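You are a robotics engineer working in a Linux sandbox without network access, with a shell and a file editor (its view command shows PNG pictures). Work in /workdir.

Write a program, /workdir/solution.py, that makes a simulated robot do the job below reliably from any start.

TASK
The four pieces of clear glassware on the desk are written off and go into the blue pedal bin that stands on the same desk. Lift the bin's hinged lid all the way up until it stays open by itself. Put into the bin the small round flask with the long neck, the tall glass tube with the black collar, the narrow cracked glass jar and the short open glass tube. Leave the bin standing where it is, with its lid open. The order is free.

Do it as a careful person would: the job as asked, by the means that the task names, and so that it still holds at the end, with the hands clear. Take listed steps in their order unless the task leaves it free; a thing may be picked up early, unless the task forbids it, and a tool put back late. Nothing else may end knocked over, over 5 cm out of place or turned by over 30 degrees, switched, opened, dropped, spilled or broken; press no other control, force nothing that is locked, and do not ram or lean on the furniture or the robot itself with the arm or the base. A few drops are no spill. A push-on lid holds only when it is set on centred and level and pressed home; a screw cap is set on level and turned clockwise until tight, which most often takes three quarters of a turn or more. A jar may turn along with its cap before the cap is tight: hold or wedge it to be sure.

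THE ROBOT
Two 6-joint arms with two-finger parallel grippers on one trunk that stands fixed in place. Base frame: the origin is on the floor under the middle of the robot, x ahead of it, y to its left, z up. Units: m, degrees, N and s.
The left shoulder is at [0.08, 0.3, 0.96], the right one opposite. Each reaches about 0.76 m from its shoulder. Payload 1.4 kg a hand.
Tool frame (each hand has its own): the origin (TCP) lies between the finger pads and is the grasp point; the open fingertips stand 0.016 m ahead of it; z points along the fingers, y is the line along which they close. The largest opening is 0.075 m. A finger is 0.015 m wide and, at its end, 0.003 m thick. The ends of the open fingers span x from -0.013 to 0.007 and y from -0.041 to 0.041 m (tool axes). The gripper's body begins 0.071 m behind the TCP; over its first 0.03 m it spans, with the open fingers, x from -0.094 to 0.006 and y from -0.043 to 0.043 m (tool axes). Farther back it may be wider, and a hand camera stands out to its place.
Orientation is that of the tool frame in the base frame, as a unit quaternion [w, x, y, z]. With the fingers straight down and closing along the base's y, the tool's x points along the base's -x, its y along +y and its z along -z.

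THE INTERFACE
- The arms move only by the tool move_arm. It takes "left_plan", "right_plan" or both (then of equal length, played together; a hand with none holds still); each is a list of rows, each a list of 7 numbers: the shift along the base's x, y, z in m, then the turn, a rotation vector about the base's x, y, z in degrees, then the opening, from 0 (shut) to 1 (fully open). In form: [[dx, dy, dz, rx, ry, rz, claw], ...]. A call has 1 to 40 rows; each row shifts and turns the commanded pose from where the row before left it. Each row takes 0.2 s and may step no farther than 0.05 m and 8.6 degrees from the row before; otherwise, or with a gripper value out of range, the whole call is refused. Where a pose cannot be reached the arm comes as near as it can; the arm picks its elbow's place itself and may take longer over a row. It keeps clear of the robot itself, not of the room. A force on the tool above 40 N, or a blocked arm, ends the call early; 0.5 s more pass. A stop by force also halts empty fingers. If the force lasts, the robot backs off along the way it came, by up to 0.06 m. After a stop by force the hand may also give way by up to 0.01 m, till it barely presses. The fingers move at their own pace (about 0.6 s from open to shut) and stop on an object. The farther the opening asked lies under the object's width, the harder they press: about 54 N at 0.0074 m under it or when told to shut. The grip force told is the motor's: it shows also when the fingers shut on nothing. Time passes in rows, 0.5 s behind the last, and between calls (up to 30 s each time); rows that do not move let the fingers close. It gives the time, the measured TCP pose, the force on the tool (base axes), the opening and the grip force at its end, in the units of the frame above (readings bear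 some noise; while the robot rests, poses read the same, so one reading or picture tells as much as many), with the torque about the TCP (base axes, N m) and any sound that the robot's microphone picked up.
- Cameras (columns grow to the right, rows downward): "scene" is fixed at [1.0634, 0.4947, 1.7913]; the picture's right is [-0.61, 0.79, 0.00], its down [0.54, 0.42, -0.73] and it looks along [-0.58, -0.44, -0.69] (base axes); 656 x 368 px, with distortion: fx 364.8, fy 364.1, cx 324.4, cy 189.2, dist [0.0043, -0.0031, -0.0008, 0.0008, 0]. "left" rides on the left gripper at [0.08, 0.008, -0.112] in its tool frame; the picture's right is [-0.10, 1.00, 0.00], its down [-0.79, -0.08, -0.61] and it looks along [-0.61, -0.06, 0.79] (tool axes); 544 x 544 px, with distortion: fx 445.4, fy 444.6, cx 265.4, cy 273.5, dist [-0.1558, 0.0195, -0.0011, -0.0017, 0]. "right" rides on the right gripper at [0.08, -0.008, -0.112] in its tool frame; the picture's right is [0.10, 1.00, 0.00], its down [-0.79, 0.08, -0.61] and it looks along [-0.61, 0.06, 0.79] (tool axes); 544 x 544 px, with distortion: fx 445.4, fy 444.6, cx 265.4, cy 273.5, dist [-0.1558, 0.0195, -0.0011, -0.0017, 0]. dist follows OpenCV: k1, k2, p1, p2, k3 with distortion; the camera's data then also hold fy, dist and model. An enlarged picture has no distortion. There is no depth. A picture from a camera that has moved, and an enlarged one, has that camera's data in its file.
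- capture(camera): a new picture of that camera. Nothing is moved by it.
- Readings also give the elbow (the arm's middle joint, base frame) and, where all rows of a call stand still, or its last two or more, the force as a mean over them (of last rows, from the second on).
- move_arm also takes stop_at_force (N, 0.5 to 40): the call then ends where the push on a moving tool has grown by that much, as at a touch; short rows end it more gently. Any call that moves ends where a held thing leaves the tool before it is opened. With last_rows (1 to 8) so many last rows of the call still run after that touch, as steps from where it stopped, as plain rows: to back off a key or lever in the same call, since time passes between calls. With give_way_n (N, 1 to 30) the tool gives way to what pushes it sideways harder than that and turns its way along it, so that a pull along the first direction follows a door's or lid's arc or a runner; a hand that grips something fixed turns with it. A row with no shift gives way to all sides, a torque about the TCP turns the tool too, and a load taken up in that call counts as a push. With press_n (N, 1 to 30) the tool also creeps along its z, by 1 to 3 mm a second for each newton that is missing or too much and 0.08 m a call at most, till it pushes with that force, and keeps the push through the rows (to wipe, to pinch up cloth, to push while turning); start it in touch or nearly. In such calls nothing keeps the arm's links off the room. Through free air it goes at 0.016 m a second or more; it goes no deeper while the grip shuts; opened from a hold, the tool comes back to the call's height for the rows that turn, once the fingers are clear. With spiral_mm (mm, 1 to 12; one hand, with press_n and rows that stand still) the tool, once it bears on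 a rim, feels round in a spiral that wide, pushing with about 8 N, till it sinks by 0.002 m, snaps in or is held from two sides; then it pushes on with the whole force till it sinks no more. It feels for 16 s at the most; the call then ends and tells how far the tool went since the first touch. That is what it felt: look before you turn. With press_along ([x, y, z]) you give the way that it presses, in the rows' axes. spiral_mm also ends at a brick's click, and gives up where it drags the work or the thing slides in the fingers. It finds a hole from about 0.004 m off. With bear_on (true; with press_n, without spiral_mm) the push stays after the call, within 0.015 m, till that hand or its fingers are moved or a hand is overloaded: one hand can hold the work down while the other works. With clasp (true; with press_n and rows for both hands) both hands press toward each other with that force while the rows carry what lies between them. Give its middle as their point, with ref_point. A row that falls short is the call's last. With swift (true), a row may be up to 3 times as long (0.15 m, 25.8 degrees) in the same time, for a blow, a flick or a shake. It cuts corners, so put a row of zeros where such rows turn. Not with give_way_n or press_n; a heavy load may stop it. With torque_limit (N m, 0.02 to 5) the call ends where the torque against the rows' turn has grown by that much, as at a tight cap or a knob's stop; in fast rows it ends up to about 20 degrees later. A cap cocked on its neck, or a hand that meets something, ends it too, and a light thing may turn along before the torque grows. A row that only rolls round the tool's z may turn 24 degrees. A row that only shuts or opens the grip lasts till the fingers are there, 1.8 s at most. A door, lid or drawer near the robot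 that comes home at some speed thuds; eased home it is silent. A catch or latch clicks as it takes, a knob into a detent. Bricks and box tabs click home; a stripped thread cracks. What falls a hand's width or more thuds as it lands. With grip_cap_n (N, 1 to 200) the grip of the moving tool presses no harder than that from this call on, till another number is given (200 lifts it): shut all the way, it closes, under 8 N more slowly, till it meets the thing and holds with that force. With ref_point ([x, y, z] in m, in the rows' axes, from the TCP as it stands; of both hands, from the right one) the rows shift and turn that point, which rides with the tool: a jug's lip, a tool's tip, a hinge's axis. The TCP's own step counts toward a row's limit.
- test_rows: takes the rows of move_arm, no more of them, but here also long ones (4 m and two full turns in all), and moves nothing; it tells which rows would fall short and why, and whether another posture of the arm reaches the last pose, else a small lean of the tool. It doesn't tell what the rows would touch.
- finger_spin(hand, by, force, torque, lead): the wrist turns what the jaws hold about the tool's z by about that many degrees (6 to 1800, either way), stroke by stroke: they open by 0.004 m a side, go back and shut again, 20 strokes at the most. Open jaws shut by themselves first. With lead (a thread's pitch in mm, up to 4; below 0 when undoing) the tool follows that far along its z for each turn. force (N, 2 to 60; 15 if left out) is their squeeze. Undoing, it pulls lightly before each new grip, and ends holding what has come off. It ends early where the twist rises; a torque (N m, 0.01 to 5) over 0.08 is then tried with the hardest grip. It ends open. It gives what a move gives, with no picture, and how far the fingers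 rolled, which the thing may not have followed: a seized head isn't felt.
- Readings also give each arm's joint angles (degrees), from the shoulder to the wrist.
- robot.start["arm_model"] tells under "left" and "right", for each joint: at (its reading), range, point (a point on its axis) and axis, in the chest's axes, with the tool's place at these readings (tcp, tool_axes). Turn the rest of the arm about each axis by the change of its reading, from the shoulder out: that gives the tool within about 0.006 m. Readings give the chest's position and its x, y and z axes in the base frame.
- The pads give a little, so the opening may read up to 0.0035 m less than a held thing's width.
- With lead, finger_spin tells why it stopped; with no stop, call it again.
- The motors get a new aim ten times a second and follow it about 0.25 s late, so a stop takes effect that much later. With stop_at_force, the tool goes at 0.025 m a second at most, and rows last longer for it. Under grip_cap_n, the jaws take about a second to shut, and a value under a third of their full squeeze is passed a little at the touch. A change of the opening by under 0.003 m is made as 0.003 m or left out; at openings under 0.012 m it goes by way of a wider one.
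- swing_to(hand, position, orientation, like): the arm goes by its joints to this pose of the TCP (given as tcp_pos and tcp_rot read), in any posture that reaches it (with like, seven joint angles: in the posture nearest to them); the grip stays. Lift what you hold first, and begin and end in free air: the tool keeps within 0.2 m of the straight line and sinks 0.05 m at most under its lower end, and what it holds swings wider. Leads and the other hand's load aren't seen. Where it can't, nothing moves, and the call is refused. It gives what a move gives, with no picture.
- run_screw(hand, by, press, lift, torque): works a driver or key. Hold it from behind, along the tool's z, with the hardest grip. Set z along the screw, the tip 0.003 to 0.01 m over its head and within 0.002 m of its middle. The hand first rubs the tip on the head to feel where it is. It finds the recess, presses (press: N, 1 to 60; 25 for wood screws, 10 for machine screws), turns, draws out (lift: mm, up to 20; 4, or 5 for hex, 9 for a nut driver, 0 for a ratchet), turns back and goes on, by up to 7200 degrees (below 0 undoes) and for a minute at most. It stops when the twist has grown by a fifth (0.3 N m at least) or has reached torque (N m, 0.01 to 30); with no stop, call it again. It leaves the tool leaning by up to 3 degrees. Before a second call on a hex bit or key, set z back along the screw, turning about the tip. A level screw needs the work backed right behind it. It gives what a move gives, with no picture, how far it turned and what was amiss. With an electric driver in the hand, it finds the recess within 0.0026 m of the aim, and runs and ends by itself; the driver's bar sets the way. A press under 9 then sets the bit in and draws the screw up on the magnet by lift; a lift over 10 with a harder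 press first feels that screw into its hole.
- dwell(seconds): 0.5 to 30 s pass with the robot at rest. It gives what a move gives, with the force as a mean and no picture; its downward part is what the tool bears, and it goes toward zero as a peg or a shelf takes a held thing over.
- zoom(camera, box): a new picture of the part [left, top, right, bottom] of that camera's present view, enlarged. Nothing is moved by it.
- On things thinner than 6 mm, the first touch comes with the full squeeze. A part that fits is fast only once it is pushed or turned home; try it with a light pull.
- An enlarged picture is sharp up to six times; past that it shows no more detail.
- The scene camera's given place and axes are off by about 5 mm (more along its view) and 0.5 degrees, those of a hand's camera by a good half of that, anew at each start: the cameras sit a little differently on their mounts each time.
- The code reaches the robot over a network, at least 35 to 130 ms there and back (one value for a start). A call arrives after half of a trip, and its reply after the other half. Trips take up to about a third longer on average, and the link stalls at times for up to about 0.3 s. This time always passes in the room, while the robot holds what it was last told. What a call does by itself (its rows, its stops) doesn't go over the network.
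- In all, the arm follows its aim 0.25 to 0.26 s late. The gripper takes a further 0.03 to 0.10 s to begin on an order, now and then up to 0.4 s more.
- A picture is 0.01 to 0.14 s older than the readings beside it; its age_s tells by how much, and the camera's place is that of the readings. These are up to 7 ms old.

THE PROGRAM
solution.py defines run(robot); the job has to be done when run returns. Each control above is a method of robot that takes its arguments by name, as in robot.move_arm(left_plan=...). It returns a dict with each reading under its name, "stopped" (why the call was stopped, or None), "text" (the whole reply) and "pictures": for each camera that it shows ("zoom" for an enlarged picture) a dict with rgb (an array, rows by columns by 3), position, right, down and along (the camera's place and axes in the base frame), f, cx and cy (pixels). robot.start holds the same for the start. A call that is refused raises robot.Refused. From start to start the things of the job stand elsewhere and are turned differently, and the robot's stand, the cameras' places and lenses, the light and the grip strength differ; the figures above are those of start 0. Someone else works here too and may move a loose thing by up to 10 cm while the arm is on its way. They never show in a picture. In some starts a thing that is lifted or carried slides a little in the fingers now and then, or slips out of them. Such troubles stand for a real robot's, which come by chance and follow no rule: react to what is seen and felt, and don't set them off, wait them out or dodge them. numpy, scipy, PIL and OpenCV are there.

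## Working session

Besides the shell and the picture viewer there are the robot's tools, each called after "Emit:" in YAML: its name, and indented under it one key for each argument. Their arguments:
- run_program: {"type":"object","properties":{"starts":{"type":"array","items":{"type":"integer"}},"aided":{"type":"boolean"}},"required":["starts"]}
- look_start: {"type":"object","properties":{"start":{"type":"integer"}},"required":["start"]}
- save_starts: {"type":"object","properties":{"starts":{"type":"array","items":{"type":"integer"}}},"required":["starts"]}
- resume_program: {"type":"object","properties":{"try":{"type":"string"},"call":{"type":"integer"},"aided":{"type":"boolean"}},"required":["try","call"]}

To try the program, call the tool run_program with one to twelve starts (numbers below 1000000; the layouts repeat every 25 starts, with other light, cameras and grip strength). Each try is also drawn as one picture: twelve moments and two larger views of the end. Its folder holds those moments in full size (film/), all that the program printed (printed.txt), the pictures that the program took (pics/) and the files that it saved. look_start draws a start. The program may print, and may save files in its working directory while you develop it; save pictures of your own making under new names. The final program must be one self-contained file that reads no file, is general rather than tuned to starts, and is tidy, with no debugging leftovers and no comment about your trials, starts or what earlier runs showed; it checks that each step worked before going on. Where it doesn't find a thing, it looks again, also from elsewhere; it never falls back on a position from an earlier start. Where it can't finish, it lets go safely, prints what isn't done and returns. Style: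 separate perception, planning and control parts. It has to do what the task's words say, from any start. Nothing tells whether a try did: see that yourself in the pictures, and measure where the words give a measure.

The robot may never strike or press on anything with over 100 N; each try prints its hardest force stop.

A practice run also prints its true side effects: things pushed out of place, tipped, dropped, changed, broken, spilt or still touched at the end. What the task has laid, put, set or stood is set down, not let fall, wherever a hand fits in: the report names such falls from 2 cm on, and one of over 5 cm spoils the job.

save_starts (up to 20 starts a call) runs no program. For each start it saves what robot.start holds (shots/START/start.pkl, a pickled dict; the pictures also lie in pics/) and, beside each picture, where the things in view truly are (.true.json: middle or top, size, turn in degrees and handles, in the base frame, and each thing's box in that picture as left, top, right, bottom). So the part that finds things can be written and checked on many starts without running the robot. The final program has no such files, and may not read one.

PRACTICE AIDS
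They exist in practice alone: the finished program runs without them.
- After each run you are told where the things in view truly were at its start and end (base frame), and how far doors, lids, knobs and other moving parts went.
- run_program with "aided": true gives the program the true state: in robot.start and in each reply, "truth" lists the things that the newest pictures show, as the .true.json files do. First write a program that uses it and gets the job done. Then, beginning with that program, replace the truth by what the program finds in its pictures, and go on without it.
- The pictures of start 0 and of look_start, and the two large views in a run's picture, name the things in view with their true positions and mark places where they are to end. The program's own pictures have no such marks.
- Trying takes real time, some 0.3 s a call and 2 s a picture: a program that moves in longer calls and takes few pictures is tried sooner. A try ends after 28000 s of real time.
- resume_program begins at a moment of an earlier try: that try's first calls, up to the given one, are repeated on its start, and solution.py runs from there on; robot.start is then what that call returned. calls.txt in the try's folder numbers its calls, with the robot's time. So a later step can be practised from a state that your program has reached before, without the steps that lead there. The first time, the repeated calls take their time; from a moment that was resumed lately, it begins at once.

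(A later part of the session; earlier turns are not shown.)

```bash
cd /workdir && sed -n 380,722p dev/p2.py
```

```text
        q, fingers, palm = measures(shapes)
        on_lid = LID_RADIUS - np.hypot(shapes[:, 9], shapes[:, 10] - LID_RADIUS)
        return (2 * lack(fingers, 0.012) + lack(palm, 0.04) + 4 * lack(on_lid, 0.018)
                + overreach(q, 10).max(1) ** 2 / 10 + np.square((shapes - wish) / tolerance).sum(1))

    best, value = minimise(cost, wish, tolerance, size=120, rounds=25, first=600)
    q, fingers, palm = measures(best[None])
    if overreach(q).max() > 0 or fingers[0] < -0.007 or palm[0] < 0.015:
        return None
    return LidStroke(hand, best, value)


# ----------------------------------------------------------------------------
# Planning: grasps, the way down into the bin, and the routes that join them
# ----------------------------------------------------------------------------

PAD = np.array([-0.002, 0.0, 0.007])        # middle of the fingertips' pads
STAND_OFF = 0.06
LIFT = 0.035
WANTED_GAP = 0.01           # between the arm and the bin on the way down
FLARE = 0.6                 # of the funnel over the bin's mouth
SHORT_FALL = 0.036          # a load that stays higher than this is put on what lies in the bin
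BED_HEIGHT = 0.03           # of a tube that lies there
STANDING_HEIGHT = 0.19      # what stands there ends below this


@dataclass(frozen=True)
class Hold:
    """How a piece sits between the fingertips."""
    slant: float            # of its free end from the fingers' direction, towards the camera
    overhang: float = 0.007     # of its held end beyond the pads' middle
    by_foot: bool = False

    def load(self, kind):
        free = turn_about(1, self.slant)[:, 2]
        end = PAD - self.overhang * free
        return Piece(kind, end, free) if self.by_foot else Piece(kind, end + kind.length * free, -free)

    def body(self, hand, kind):
        height = self.overhang if self.by_foot else kind.length - self.overhang
        return Body(hand, 2 * kind.radius(height), self.load(kind))


def overhang_of(load):
    """How far a piece in the tool frame reaches beyond the pads' middle with its held end."""
    height = (PAD - load.foot) @ load.axis
    return min(height, load.kind.length - height)


def frame_round(axis):
    """Axes whose z is `axis`."""
    across = unit(np.cross([0.3, 0.9, 0.3], axis))
    return np.stack([across, np.cross(axis, across), axis], -1)


def grasp_pose(load, middle, axis, spin):
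    """Tool poses, spun about a piece with this middle and axis, that hold it as `load`."""
    axes = frame_round(axis) @ turn_about(2, spin) @ frame_round(load.axis).T
    return middle - axes @ load.middle, axes


def held(piece, tcp, axes):
    """The piece in the frame of a tool at this pose."""
    return piece.moved(-axes.T @ tcp, axes.T)


@dataclass(frozen=True, eq=False)
class Grasp:
    hand: str
    hold: Hold
    axes: np.ndarray
    cost: float

    def pose(self, piece, back=0.0):
        """The tool's pose for the piece as last seen, drawn `back` along the fingers."""
        load = self.hold.load(piece.kind)
        axes = Rotation.from_rotvec(np.cross(self.axes @ load.axis, piece.axis)).as_matrix() @ self.axes
        return piece.middle - axes @ load.middle - back * axes[:, 2], axes


def best_approach(world, hand, piece, load):
    """Axes and cost of the best tool pose round a piece that sits as `load`; None if there is none."""
    others, body = world.without(piece.kind), Body(hand)
    tcp, axes = grasp_pose(load, piece.middle, piece.axis, np.arange(0, 360, 4))
    way = [tcp - share * STAND_OFF * axes[..., 2] for share in (0.0, 0.5, 1.0)] + [tcp + LIFT * UP]
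    q = joints_for(hand, np.stack(way, 1), axes[:, None])
    reached = overreach(q, 3).max(1) == 0
    if not reached.any():
        return None
    q, axes = q[reached], axes[reached]
    centres, radii = body.balls(q)
    desk = others.desk_gap(centres) - radii + 0.005
    desk[..., :2 * len(FINGER_BALLS)] += 0.01
    rest = np.minimum(others.things_gap(centres), lid_gap(centres, world.bin, world.bin.lid)) - radii
    own = (piece_gap(centres, piece) - radii)[..., 2 * len(FINGER_BALLS):]
    gaps = np.minimum(np.minimum(desk, rest).min((1, 2)), own.min((1, 2)) + 0.015)
    costs = lack(gaps, 0.04) + overreach(q, 14).max(1) ** 2 / 40 + np.square(q[:, 0, 4:] / 70).sum(1)
    best = costs.argmin()
    return (axes[best], costs[best]) if gaps[best] > 0.012 else None


def plan_grasp(world, hand, piece, hold):
    """The best way to take a piece off the desk in this hold; None if there is none."""
    approach = best_approach(world, hand, piece, hold.load(piece.kind))
    return approach and Grasp(hand, hold, *approach)


def plan_placing(world, body, spot):
    """The tool pose that stands the load on this spot; None if there is none."""
    approach = best_approach(world, body.hand, spot, body.load)
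    return approach and (spot.middle - approach[0] @ body.load.middle, approach[0])


def refine_path(residuals, knots, stiffness, between=4):
    """Damped Gauss-Newton for a smooth joint path whose postures each have their own residuals."""
    count = len(knots)
    marks = np.linspace(0, count - 1, between * (count - 1) + 1)
    blend = np.maximum(1 - np.abs(marks[:, None] - np.arange(count)), 0)
    steps = np.kron(np.diff(np.eye(count), axis=0), np.diag(stiffness))
    smooth = steps.T @ steps

    def total(knots):
        return np.square(residuals(blend @ knots)).sum() + knots.ravel() @ smooth @ knots.ravel()

    damping, cost = 0.05, total(knots)
    for _ in range(60):
        values = residuals(blend @ knots + np.vstack([np.zeros(6), 0.01 * np.eye(6)])[:, None])
        slopes = np.einsum("mk,imr->kimr", blend, (values[1:] - values[0]) / 0.01).reshape(knots.size, -1)
        normal, gradient = smooth + slopes @ slopes.T, slopes @ values[0].ravel() + smooth @ knots.ravel()
        for _ in range(8):
            trial = knots - np.linalg.solve(normal + damping * np.eye(knots.size), gradient).reshape(-1, 6)
            if (value := total(trial)) < cost:
                break
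            damping *= 4
        else:
            break
        knots, cost, gain, damping = trial, value, cost - value, damping / 3
        if gain < 1e-4 * cost:
            break
    return blend @ knots


def funnel_gaps(bin_, body, q):
    """Clearance of each ball of an arm whose tool has to keep within a funnel over the bin's mouth."""
    centres, radii = body.balls(q)
    local = bin_.to_local(centres)
    out, over = np.hypot(local[..., 0], local[..., 1]), local[..., 2] - BIN_HEIGHT
    inside, flare = MOUTH_RADIUS - out, np.maximum(over, 0)
    funnel = np.where(inside > 0, np.hypot(inside, flare), flare + FLARE * inside)
    wall = corner_gap(np.maximum(out - BIN_RADIUS, inside), over)
    gaps = np.where(np.arange(len(radii)) < len(body.tool_balls()), funnel, wall)
    return np.minimum(gaps, lid_gap(centres, bin_, bin_.lid) - 0.01) - radii


def lowest_point(body, q):
    """The middle of the load's lower end, and the height of its lowest point."""
    tcp, axes = tool_pose(body.hand, q)
    middle, axis, kind = tcp + axes @ body.load.middle, axes @ body.load.axis, body.load.kind
    end = middle - np.sign(axis[..., 2:]) * axis * kind.length / 2
    return end, end[..., 2] - kind.radius(0.0) * np.hypot(axis[..., 0], axis[..., 1])


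def hindrances(bin_, body, q):
    """Residuals that grow as an arm nears the bin or its joints' ends."""
    gaps = funnel_gaps(bin_, body, q)
    squeeze = np.logaddexp(0, (WANTED_GAP - gaps) / 0.004) + 2 * np.logaddexp(0, -gaps / 0.0008)
    limits = np.maximum(JOINT_LOW + 1.5 - q, 0) + np.maximum(q - JOINT_HIGH + 1.5, 0)
    return np.concatenate([squeeze, 3 * limits], -1)


def posture_at(bin_, body, level, seed):
    """The posture near `seed` that brings the load's lowest point nearest to this level."""
    def residuals(q):
        miss = (lowest_point(body, q)[1] - level) / 0.005
        return np.concatenate([hindrances(bin_, body, q), miss[..., None], (q - seed) / 25], -1)

    return refine_path(residuals, np.array([seed], float), np.zeros(6))[0]


def deepest_posture(bin_, body, roll):
    return posture_at(bin_, body, bin_.floor[2], [bearing(body.hand, bin_.foot), 63, 35, 60, 0, roll])


def shortfall(bin_, body, q):
    """The height of the load over the bin's floor."""
    return lowest_point(body, q)[1] - bin_.floor[2]


def fall_cost(fall, gap):
    return 250 * max(fall, 0.0) + lack(-fall, 0.0) + 10 * lack(gap, 0.003)


def nearest(points, places):
    """Level distance from each point to the nearest of these places."""
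    return norm(points[..., None, :2] - np.reshape(places, (-1, 2))).min(-1, initial=1.0)


def landing(bin_, body, q, contents, on_bed):
    """How far the load would fall from these postures, and a cost for the site where it lands."""
    site, fall = lowest_point(body, q)[0] - bin_.foot, shortfall(bin_, body, q)
    cost = 6 * lack(nearest(site, contents.blocked), 0.055)
    if on_bed:
        off = np.minimum(nearest(site, contents.bed), 0.03)
        return fall - BED_HEIGHT * np.clip((0.03 - off) / 0.018, 0, 1), cost + np.square(off / 0.005)
    return fall, cost + 2.5 * lack(nearest(site, contents.glass), body.load.kind.radius(0.02) + 0.02)


def descent_for(bin_, body, roll, contents):
    """A path from over the mouth to the best site that the arm reaches in the bin, and its cost.

    The hand's camera stands out most, so the postures are spaced evenly by its height.
    """
    top, share = bin_.foot[2] + BIN_HEIGHT + 0.035, np.linspace(0, 1, 45)

    def camera_height(q):
        tcp, axes = tool_pose(body.hand, q)
        return (tcp + axes @ CAMERA_PLACE)[..., 2]

    def site_cost(q):
        fall, cost = landing(bin_, body, q, contents, on_bed)
        return np.square(hindrances(bin_, body, q)).sum(1) + np.square(fall / 0.005) + cost

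    def residuals(q):
        end, level = lowest_point(body, q)
        plumb = np.clip((bin_.floor[2] + STANDING_HEIGHT - level) / 0.06, 0, 1) / 0.03
        spacing = np.where(share > 0, (camera_height(q) - heights) / 0.006, (level - top) / 0.003)
        return np.concatenate([hindrances(bin_, body, q), spacing[..., None], plumb[..., None] * (end - site)[..., :2],
                               5 * (share[:, None] == 1) * (q - last)], -1)

    first = posture_at(bin_, body, top, [bearing(body.hand, bin_.foot), 25, 40, 65, 0, roll])
    last = deepest_posture(bin_, body, roll)
    on_bed = bool(contents.bed) and shortfall(bin_, body, last) > SHORT_FALL
    if contents.glass or contents.blocked:
        last, _ = minimise(site_cost, last, [3, 2, 3, 4, 10, 12], size=120, rounds=24, first=1200)
    site = lowest_point(body, last)[0]
    heights = np.interp(share ** 0.8, [0, 1], camera_height(np.array([first, last])))
    path = refine_path(residuals, np.linspace(first, last, 12), [0.4, 0.22, 0.16, 0.2, 0.2, 0.12])
    fall, cost = landing(bin_, body, path[-1], contents, on_bed)
    return path, cost / 2 + fall_cost(fall, funnel_gaps(bin_, body, np.linspace(path[:-1], path[1:], 3)).min())


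def descent_rolls(body):
    """Rolls of the wrist from which a way down is sought."""
    return (-110.0, 110.0) if abs(body.load.axis[2]) > 0.8 else (-45.0, 45.0)


def plan_descent(bin_, body, contents):
    return min((descent_for(bin_, body, roll, contents) for roll in descent_rolls(body)),
               key=lambda pair: pair[1])[0]


def holds_for(piece):
    """The holds worth trying, each with a cost for how little of the piece it covers or shows."""
    ends = (False,) if piece.upright or piece.kind is FLASK else (False, True)
    slants = (10.0, 30.0, 45.0, 60.0, 75.0) if piece.upright else (45.0, 60.0, 75.0)
    return {Hold(slant, overhang, by_foot): cost + (slant > 70) for slant in slants for by_foot in ends
            for overhang, cost in ((0.007, 3.5), (0.018, 1.5), (0.032, 0.0))}


def free_spots(world, piece):
    """Places on the piece's side of the bin where it could stand, each with a cost."""
    foot, others = world.bin.foot, world.without(piece.kind)
    side = np.sign(piece.middle[1] - foot[1])
    for x in (-0.1, -0.08, -0.055, -0.03):
        for y in np.arange(0.2, 0.36, 0.025):
            spot = Piece(piece.kind, foot + [x, side * y, 0.0])
            room = others.things_gap(spot.middle)
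            if room > 0.06:
                yield spot, lack(room, 0.1) / 4 + lack(x, -0.06) / 16


@dataclass(frozen=True, eq=False)
class Route:
    kind: Kind
    grasp: Grasp
    cost: float
    spot: Piece = None      # where the piece is first stood, to be taken anew from there


class Router:
    """Chooses the next piece, and the hand and hold that get it deepest into the bin."""
    STAGING_COST = 7.0
    REACH = 0.66            # from an arm's foot to the bin's middle

    def __init__(self):
        self.bin, self.endings = None, {}

    def hands(self):
        spans = {hand: norm((self.bin.foot - arm_base(hand))[:2]) for hand in HANDS}
        return [hand for hand in HANDS if spans[hand] <= max(self.REACH, min(spans.values()))]

    def ending(self, hand, kind, hold):
        """How far over the floor a piece stays in this hold, and the arm's gap from the bin then."""
        key = hand, kind, hold.slant, hold.overhang
        if key not in self.endings:
            body = hold.body(hand, kind)
            q = deepest_posture(self.bin, body, descent_rolls(body)[0])
            self.endings[key] = shortfall(self.bin, body, q), funnel_gaps(self.bin, body, q).min()
        return self.endings[key]

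    def choose(self, worlds):
        """The route to take next; None if no piece is within reach.

        The short pieces go first, to the sites where the hand gets deepest. Where they would stay
        high even so, the tall tube goes first, aslant so that it lies down as a bed for them.
        """
        bin_ = worlds["left"].bin
        if self.bin is None or norm(bin_.foot - self.bin.foot) > 0.015:
            self.bin, self.endings = replace(bin_, lid=LID_STOP), {}
        bedded = min(self.ending(hand, SHORT_TUBE, Hold(slant))[0]
                     for hand in self.hands() for slant in (30.0, 45.0, 60.0)) > SHORT_FALL
        delays = ({TALL_TUBE: 0, JAR: 30, SHORT_TUBE: 35, FLASK: 60} if bedded
                  else {SHORT_TUBE: 0, JAR: 2, FLASK: 4, TALL_TUBE: 4})
        plans = [self.plan(worlds, piece, aslant=bedded and piece.kind is TALL_TUBE)
                 for piece in worlds["left"].pieces]
        return min(filter(None, plans), key=lambda route: route.cost + delays[route.kind], default=None)

    def plan(self, worlds, piece, aslant):
        """The cheapest route for a piece, its cost counted from that of the best conceivable one."""
        kind, holds = piece.kind, holds_for(piece)
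        endings = {(hand, hold): cost + fall_cost(*self.ending(hand, kind, hold)) + 15 * (aslant and hold.slant < 70)
                   for hand in self.hands() for hold, cost in holds.items()}
        endings = {key: cost - min(endings.values()) for key, cost in endings.items()}
        grasps = [plan_grasp(worlds[hand], hand, piece, hold) for hand in HANDS for hold in holds]
        grasps = sorted(filter(None, grasps), key=lambda grasp: grasp.cost + holds[grasp.hold])
        routes = [Route(kind, grasp, grasp.cost + endings[grasp.hand, grasp.hold])
                  for grasp in grasps if (grasp.hand, grasp.hold) in endings]
        for (hand, hold), ending in sorted(endings.items(), key=lambda item: item[1]):
            if not hold.by_foot and all(ending + self.STAGING_COST < route.cost for route in routes):
                routes += self.staged(worlds, piece, grasps, hand, hold, ending + self.STAGING_COST)
        return min(routes, key=lambda route: route.cost, default=None)

    @staticmethod
    def staged(worlds, piece, grasps, hand, hold, cost):
        """The best route, if any, by a spot from which `hand` can take the piece in this hold."""
        spots = [(spot, extra + regrasp.cost) for spot, extra in free_spots(worlds[hand], piece)
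                 if (regrasp := plan_grasp(worlds[hand], hand, spot, hold))]
        for spot, extra in sorted(spots, key=lambda pair: pair[1])[:4]:
            for grasp in grasps:
                put = plan_grasp(worlds[grasp.hand], grasp.hand, spot, grasp.hold)
                if put and not grasp.hold.by_foot:
                    return [Route(piece.kind, grasp, cost + extra + grasp.cost + put.cost, spot)]
        return []
```

```bash
cd /workdir && cat dev/p4.py dev/x.py
```

```text
# ----------------------------------------------------------------------------
# Control: the job
# ----------------------------------------------------------------------------

LID_OPEN = 87.0             # least angle of a lid that is all the way up, as the cameras show it
LEAST_SCORE = 0.38          # of a piece that is found by searching
LEAST_OVERHANG = -0.001     # of a piece that is safe to carry


class Job:
    def __init__(self, robot):
        self.eyes = Eyes(robot)
        self.arms = {hand: Arm(robot, hand, self.eyes.calibration) for hand in HANDS}
        self.router = Router()
        self.pieces = {}            # those known to be on the desk, by kind
        self.binned = {}            # how far over the bin's floor each of the others left the hand
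        self.contents = Contents()
        self.origin = None          # where the piece in hand was taken
        self.knows_mouth = set()    # the hands that have measured the bin's mouth

    @property
    def missing(self):
        carried = [arm.load.kind for arm in self.arms.values() if arm.load]
        return [kind for kind in KINDS if kind not in [*self.pieces, *self.binned, *carried]]

    def world(self, arm, cautious=False):
        idle = self.arms[other_hand(arm.hand)]
        unseen = max([kind.length for kind in self.missing if cautious], default=0.0)
        return World(self.eyes.bin, tuple(self.pieces.values()), arm_rods(idle.body, idle.joints), unseen)

    def park(self, arm):
        arm.retrace()
        arm.travel(self.world(arm), PARKED)

    def point_camera(self, arm, target, distance, dip, turn=0.0, roll=0.0):
        world = self.world(arm, cautious=True)
        yaw = bearing(arm.hand, target) + turn
        arm.travel(world, plan_view(world, arm.body, target, distance, yaw, dip, roll))

    def watch_bin(self, views=()):
        if self.eyes.watch_bin(views) > 0.01:
            self.knows_mouth.clear()

    # Finding things

    def calibrate(self, arm):
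        """Look at the bin with the wrist in different postures."""
        sightings = 0
        for turn, dip, roll in ((0, 10, 0), (25, 25, 70), (-20, 25, -70), (15, 5, -35), (-15, 15, 35)):
            if sightings < 3:
                with suppress(Failed):
                    self.point_camera(arm, self.eyes.bin.foot + 0.3 * UP, 0.36, dip, turn, roll)
                    sightings += self.eyes.sight_bin(arm) is not None
        self.park(arm)

    def measure_mouth(self, arm):
        """Look into the open bin in postures like those in which the hand goes down."""
        for roll in (45, -45, -100, 100):
            with suppress(Failed):
                self.point_camera(arm, self.eyes.bin.foot + BIN_HEIGHT * UP, 0.25, 70, roll=roll)
                if self.eyes.sight_bin(arm, MOUTH_EDGE):
                    self.knows_mouth.add(arm.hand)
                    return self.peek(arm)
        self.calibrate(arm)
        raise Failed(f"the {arm.hand} camera does not show the bin's mouth")

    def peek(self, arm):
        """See what lies in the bin."""
        with suppress(Failed):
            arm.travel(self.world(arm), plan_peek(self.world(arm), arm.body))
            self.contents = self.eyes.contents(arm)

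    def take_in(self, candidates):
        known = [(piece, 1.0) for piece in self.pieces.values()]
        self.pieces = distinct(known + candidates, LEAST_SCORE)

    def search(self):
        """Find the missing pieces: with the scene camera first, then with the hands' cameras."""
        for lying in (False, True):
            if self.missing:
                self.take_in(self.eyes.scan(self.missing, lying))
        for x, y in ((0.03, 0.24), (0.1, 0.38), (-0.06, 0.36), (0.17, 0.17)):
            for arm in self.arms.values():
                if self.missing:
                    target = self.eyes.bin.foot + [x, y * np.sign(arm_base(arm.hand)[1]), 0.05]
                    with suppress(Failed):
                        self.point_camera(arm, target, 0.42, 45, turn=-20 * np.sign(target[1] - self.eyes.bin.foot[1]))
                        self.search_view(self.eyes.hand_view(arm), target, 0.25)
                    self.park(arm)

    def search_view(self, view, middle, reach):
        for lying in (False, True):
            self.take_in(find_pieces(view, self.missing, middle - reach, middle + reach, self.eyes.bin, lying))

    # The lid

    def push_lid(self, arm, bite):
        """One stroke of the lid, with the fingertips `bite` nearer the bin than planned."""
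        arm.set_opening(0.0)
        stroke = plan_lid_stroke(self.world(arm), arm.hand)
        if stroke is None:
            raise Failed(f"the {arm.hand} hand does not reach the lid")
        arm.travel(self.world(arm), joints_for(arm.hand, *stroke.ready_pose(self.eyes.bin, 0.06)))
        for away in (0.025, -bite):
            arm.slide(*stroke.ready_pose(self.eyes.bin, away), TOUCH_STEP)
        if norm(arm.miss) > 0.003:
            arm.slide(*stroke.ready_pose(self.eyes.bin, -bite), TOUCH_STEP)
        bin_ = self.eyes.bin
        for angles in (np.linspace(0, 30, 16), np.linspace(30, LID_STOP + 2, 33)):
            arm.follow(joints_for(arm.hand, *stroke.pose(bin_, angles)), TOUCH_STEP)
            self.watch_bin()
            if self.eyes.lid < 15:
                raise Failed("the lid did not rise")
        arm.slide(arm.pose[0] + bin_.to_base(np.array([-0.03, -0.06, 0.0])) - bin_.foot)
        arm.trail = []

    def check_lid(self, arm):
        """Measure the lid's angle with the scene camera and, along the hinge, with the hand's."""
        self.point_camera(arm, self.eyes.bin.to_base(HINGE + 0.08 * UP), 0.45, 0)
        self.watch_bin([self.eyes.hand_view(arm)])

    def open_lid(self):
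        for attempt in range(4):
            if self.eyes.lid >= LID_OPEN:
                return
            strokes = [plan_lid_stroke(self.world(arm), arm.hand) for arm in self.arms.values()]
            strokes = sorted(filter(None, strokes), key=lambda stroke: stroke.cost)
            if not strokes:
                break
            arm = self.arms[strokes[-1 if attempt == 3 else 0].hand]
            try:
                self.push_lid(arm, 0.002 * attempt)
                self.check_lid(arm)
            except Failed as trouble:
                print("Trouble:", trouble)
                arm.retrace()
                self.calibrate(arm)
                self.watch_bin()
            self.park(arm)
        if self.eyes.lid < LID_OPEN:
            raise Failed("the lid does not open")

    # The pieces

    def inspect(self, arm, kind):
        """Measure a piece from near by; if it is not in its place, look round for it."""
        piece = self.pieces[kind]
        self.point_camera(arm, piece.middle, 0.3, 30 if piece.upright else 55)
        view = self.eyes.hand_view(arm)
        seen = self.eyes.resting_piece(view, piece, (0.01, 0.01, 0.003))
        if seen is None:
            del self.pieces[kind]
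            self.search_view(view, piece.middle, 0.15)
            raise Failed(f"the {kind.name} is not where it was")
        self.pieces[kind] = seen

    def track(self, arm, kind, spread):
        piece = self.eyes.resting_piece(self.eyes.hand_view(arm), self.pieces[kind], spread)
        if piece is None:
            raise Failed(f"the {arm.hand} camera has lost the {kind.name}")
        self.pieces[kind] = piece
        return piece

    def pick(self, arm, kind, hold):
        """Take a piece off the desk, steering by the hand's camera."""
        arm.set_opening(MAX_OPENING)
        self.inspect(arm, kind)
        grasp = plan_grasp(self.world(arm), arm.hand, self.pieces[kind], hold)
        if grasp is None:
            raise Failed(f"the {kind.name} cannot be taken as planned")
        arm.travel(self.world(arm), joints_for(arm.hand, *grasp.pose(self.pieces[kind], STAND_OFF)))
        arm.slide(*grasp.pose(self.track(arm, kind, (0.007, 0.007, 0.004)), 0.025))
        for attempt in range(5):
            tcp, axes = grasp.pose(self.track(arm, kind, (0.004, 0.004, 0.003)))
            if norm(tcp - arm.pose[0]) < 0.003 + 0.0007 * attempt:
                break
            arm.slide(tcp, axes, TOUCH_STEP)
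        load = held(self.pieces[kind], *arm.pose)
        arm.set_opening(0.0)
        if abs(arm.opening - hold.body(arm.hand, kind).opening) > 0.006:
            arm.set_opening(MAX_OPENING)
            raise Failed(f"the fingers missed the {kind.name}")
        arm.load = load.moved(np.array([0.0, -load.middle[1], 0.0]))
        self.origin = self.pieces.pop(kind)
        arm.slide(arm.pose[0] + LIFT * UP)
        arm.trail = []
        self.check_load(arm)
        if overhang_of(arm.load) < LEAST_OVERHANG and self.origin.upright:
            self.stand(arm, self.origin)
            raise Failed(f"the {kind.name} has slid to the fingers' ends")

    def check_load(self, arm):
        """Measure how the piece sits in the hand."""
        arm.load = self.eyes.held_piece(arm) or arm.load

    def stand(self, arm, spot):
        """Stand the hand's piece on the desk."""
        world, kind = self.world(arm), spot.kind
        grasp = plan_placing(world, arm.body, spot)
        if grasp is None:
            raise Failed(f"no place to stand the {kind.name}")
        tcp, axes = grasp
        arm.travel(world, joints_for(arm.hand, tcp + LIFT * UP, axes))
        self.check_load(arm)
        tcp, axes = plan_placing(world, arm.body, spot) or grasp
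        arm.lower(joints_for(arm.hand, tcp + np.outer([0.025, 0.015, 0.004], UP), axes), world.desk)
        piece = arm.load.moved(*arm.pose)
        arm.let_go()
        self.pieces[kind] = Piece(kind, np.array([*piece.foot[:2], world.desk]))
        arm.set_opening(MAX_OPENING)
        arm.slide(arm.pose[0] - STAND_OFF * arm.pose[1][:, 2])
        arm.trail = []

    def deliver(self, arm):
        """Set the hand's piece down in the bin, at another site if something there holds it up."""
        kind, bin_ = arm.load.kind, self.eyes.bin
        arm.travel(self.world(arm), plan_descent(bin_, arm.body, self.contents)[0])
        for attempt in range(4):
            self.check_load(arm)
            path = plan_descent(bin_, arm.body, self.contents)
            heights = shortfall(bin_, arm.body, path)
            clear = max(np.sum(heights > STANDING_HEIGHT), 2)
            arm.travel(self.world(arm), path[0])
            arm.follow(path[1:clear], NEAR_STEP)
            arm.lower(path[clear:], bin_.floor[2])
            height = shortfall(bin_, arm.body, arm.joints)
            if height < max(heights[-1] + 0.015, 0.045) + 0.012 * attempt:
                arm.let_go()
                self.binned[kind] = height
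                arm.retrace()
                return self.peek(arm)
            site = (lowest_point(arm.body, arm.joints)[0] - bin_.foot)[:2]
            self.contents = replace(self.contents, blocked=(*self.contents.blocked, site))
            arm.retrace()
        self.put_back(arm)
        raise Failed(f"the {kind.name} does not go down into the bin")

    def put_back(self, arm):
        """Stand the hand's piece where it was taken, or on a free spot near by."""
        origin = Piece(arm.load.kind, np.array([*self.origin.middle[:2], self.eyes.bin.foot[2]]))
        spots = sorted(free_spots(self.world(arm), origin), key=lambda pair: pair[1])
        for spot in [origin, *(spot for spot, _ in spots)]:
            if arm.load and plan_placing(self.world(arm), arm.body, spot):
                self.stand(arm, spot)

    def move_one(self):
        """Take one piece into the bin, or to a place from which it can go in."""
        arm = next((arm for arm in self.arms.values() if arm.load), None)
        if arm:
            return self.deliver(arm) if arm.hand in self.knows_mouth else self.put_back(arm)
        self.watch_bin()
        self.open_lid()
        self.search()
        route = self.router.choose({hand: self.world(arm) for hand, arm in self.arms.items()})
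        if route is None:
            self.pieces.clear()
            raise Failed("no piece is found within reach")
        arm = self.arms[route.grasp.hand]
        if route.spot is None and arm.hand not in self.knows_mouth:
            self.measure_mouth(arm)
        self.pick(arm, route.kind, route.grasp.hold)
        if route.spot:
            self.stand(arm, route.spot)
        else:
            self.deliver(arm)

    # The whole job

    def prepare(self):
        for arm in self.arms.values():
            arm.follow(np.linspace(arm.joints, PARKED, 30), FREE_STEP)
            arm.trail = []
        self.watch_bin()
        self.take_in(self.eyes.scan(KINDS))
        for arm in self.arms.values():
            self.calibrate(arm)
        self.search()

    def attempt(self, step, *arguments):
        """Run a step, and tell whether it worked."""
        try:
            step(*arguments)
            return True
        except Failed as trouble:
            print("Trouble:", trouble)
            if isinstance(trouble, Slipped) and norm((trouble.piece.middle - self.eyes.bin.foot)[:2]) < MOUTH_RADIUS:
                self.binned[trouble.piece.kind] = trouble.piece.foot[2] - self.eyes.bin.floor[2]
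            return False

    def run(self):
        if not any(self.attempt(self.prepare) for _ in range(3)):
            return print("Not done: the bin was not found, and nothing was touched.")
        for _ in range(16):
            if len(self.binned) < len(KINDS):
                self.attempt(self.move_one)
                for arm in self.arms.values():
                    self.attempt(self.park, arm)
        for arm in self.arms.values():
            if arm.load:
                self.attempt(self.put_back, arm)
            self.attempt(self.park, arm)
        self.attempt(self.watch_bin)
        self.attempt(self.open_lid)
        self.report()

    def report(self):
        for kind in KINDS:
            if kind in self.binned:
                print(f"The {kind.name} left the hand {1000 * max(self.binned[kind], 0):.0f} mm over the bin's floor.")
            else:
                print(f"Not done: the {kind.name} is not in the bin.")
        print("The lid stands open." if self.eyes.lid >= LID_OPEN else "Not done: the lid is not all the way up.")


def run(robot):
    Job(robot).run()


import pickle,time as _t
np.set_printoptions(precision=3,suppress=True,linewidth=170)
NAMES={FLASK:'volumetric flask',TALL_TUBE:'viscometer tube',JAR:'cracked jar',SHORT_TUBE:'corrosion tube'}
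LOG=[];TR={};G={};TM={};MOVES=[]
def mm(v): return (np.asarray(v)*1000).round().astype(int).tolist()
def keep(tag,v,**kw):
    LOG.append(dict(tag=tag,view={**v.__dict__,'channels':{},'rgb':cv2.imencode('.jpg',v.rgb.astype(np.uint8),[1,96])[1]},**kw))
class Spy:
    def __init__(s,r): s.r=r;s.start=r.start;s.n=0;s.Refused=r.Refused
    def __getattr__(s,k):
        def f(**kw):
            t0=_t.time();o=getattr(s.r,k)(**kw);s.n+=1;TM[k]=TM.get(k,0)+_t.time()-t0;G['T']=o.get('time_s',G.get('T'))
            for t in o.get('truth') or (): TR[t['name']]=t
            if o.get('heard'): print('   heard',o['heard'],'call',s.n)
            if o.get('stopped'): print('   STOP',o['stopped'][:90],'call',s.n)
            return o
        return f
def wrap(cls,name,after=None,before=None):
    f=getattr(cls,name)
    def g(self,*a,**k):
        if before: before(self,*a,**k)
        r=f(self,*a,**k)
        if after: after(self,r,*a,**k)
        return r
    setattr(cls,name,g)
def true_mid(kind):
    t=TR.get(NAMES[kind]);return np.array(t['centre']) if t else np.full(3,0.)
_fp=fit_piece;QUIET=[0]
def fit_piece(view,guess,shifts,tilts,pivot):
    seen,score=_fp(view,guess,shifts,tilts,pivot)
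    if not QUIET[0]:
        keep('fit',view,guess=(guess.kind.name,guess.foot,guess.axis),fit=(seen.foot,seen.axis),score=score);L=guess.kind.length
        print('   fit#%d'%(len(LOG)-1),guess.kind.name[:5],'sc %.2f'%score,'moved',mm(seen.at(L)-guess.at(L)),'tilt %.1f'%np.degrees(norm(seen.axis-guess.axis)),'err',mm(seen.middle-true_mid(guess.kind)) if TR else '')
    return seen,score
_fs=find_pieces
def find_pieces(*a):
    QUIET[0]=1;r=_fs(*a);QUIET[0]=0;return r
_sc=see_contents
def see_contents(view,b):
    keep('peek',view,foot=b.foot);c=_sc(view,b);print('   peek#%d'%(len(LOG)-1),len(c.glass),len(c.bed));return c
wrap(Calibration,'observe',lambda s,r,v,hand,q,edge:print('   bin',hand[0],edge.channel,r,s.offsets(hand).round(1),mm(s.foot)))
wrap(Eyes,'watch_bin',lambda s,r,*a:print('   watch moved %d lid %.0f head %.0f'%(r*1e3,s.lid,s.heading),*( (mm(TR['broken glass bin']['centre'][:2]),TR.get('broken glass bin lid',{}).get('now')) if TR else ())))
wrap(Job,'take_in',lambda s,r,c:print('   found',[(p.kind.name[:2],round(float(x),2)) for p,x in sorted(c,key=lambda p:-p[1])[:6]],'missing',[k.name[:2] for k in s.missing]))
def _snap():
    j=G['job'];e=j.eyes
    pk=lambda p:p and (p.kind.name,p.foot,p.axis)
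    LOG.append(dict(tag='state',call=G['spy'].n,mounts=e.mounts,mean=e.calibration.mean,cov=e.calibration.covariance,scene_foot=e.scene_foot,heading=e.heading,lid=e.lid,pieces=[pk(p) for p in j.pieces.values()],binned={k.name:h for k,h in j.binned.items()},contents=j.contents.__dict__,knows=set(j.knows_mouth),arms={h:(a.command,a.goal,a.friction,a.sag,a.claw) for h,a in j.arms.items()}))
wrap(Router,'choose',lambda s,r,w:r and (_snap(),print('ROUTE',r.kind.name,r.grasp.hand,r.grasp.hold.slant,r.grasp.hold.overhang,r.spot and r.spot.foot,'call',G['spy'].n,'T %.0f'%G['T'])))
wrap(Job,'push_lid',before=lambda s,arm,b:print('LID',arm.hand,'call',G['spy'].n,'T %.0f'%G['T']))
wrap(Arm,'slide',lambda s,r,tcp,*a,**k:print('      slide err',mm(s.miss)))
wrap(Arm,'run_through',lambda s,r,aims,step:MOVES.append(dict(hand=s.hand,call=G['spy'].n,aims=aims[[0,len(aims)//2,max(len(aims)-3,0),max(len(aims)-2,0),-1]],read=s.read_joints,goal=s.goal,joints=s.joints,step=step,load=s.load is not None,force=s.reading[s.hand+'_force'])))
wrap(Arm,'set_opening',lambda s,r,o,**k:o==0 and print('   shut',s.opening,s.reading[s.hand+'_grasp_force']))
wrap(Job,'check_load',lambda s,r,arm:print('   load open %.1f'%(arm.opening*1e3),'over %.0f'%(overhang_of(arm.load)*1e3),'slant %.0f'%np.degrees(np.arctan2(-arm.load.axis[0],-arm.load.axis[2]))))
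def _low(s,r,path,floor):
    j=G['job'];g=funnel_gaps(j.eyes.bin,s.body,s.joints);k=np.argsort(g)[:3];kind=s.load.kind;site=lowest_point(s.body,s.joints)[0]-j.eyes.bin.foot
    if TR: s.robot.capture(camera=s.hand)
    print('   LOW',kind.name[:5],'h %d plan %d'%(s.height_over(floor)*1e3,(lowest_point(s.body,path[-1])[1]-floor)*1e3),'miss',mm(s.miss),*(('gap',k,mm(g[k]),'site',mm(site[:2]),'glass %d bed %d'%(1e3*nearest(site,j.contents.glass),1e3*nearest(site,j.contents.bed)),'q',s.joints.round()) if g.min()>-.05 else ()),'F',s.reading[s.hand+'_force'],'err',mm(s.load.moved(*s.pose).middle-true_mid(kind)) if TR else '','tilt %.0f'%np.degrees(np.arccos(abs((s.pose[1]@s.load.axis)[2]))))
wrap(Arm,'lower',_low)
def run(robot):
    G['t0']=_t.time();G['spy']=Spy(robot);G['job']=Job(G['spy'])
    try: G['job'].run()
    finally: pickle.dump(LOG,open('log.pkl','wb'));pickle.dump(MOVES,open('moves.pkl','wb'));print('calls',G['spy'].n,{k:round(v) for k,v in TM.items()},'T %.0f'%G['T'],'cpu %.0f'%_t.process_time(),'t %.0f'%(_t.time()-G['t0']))
```

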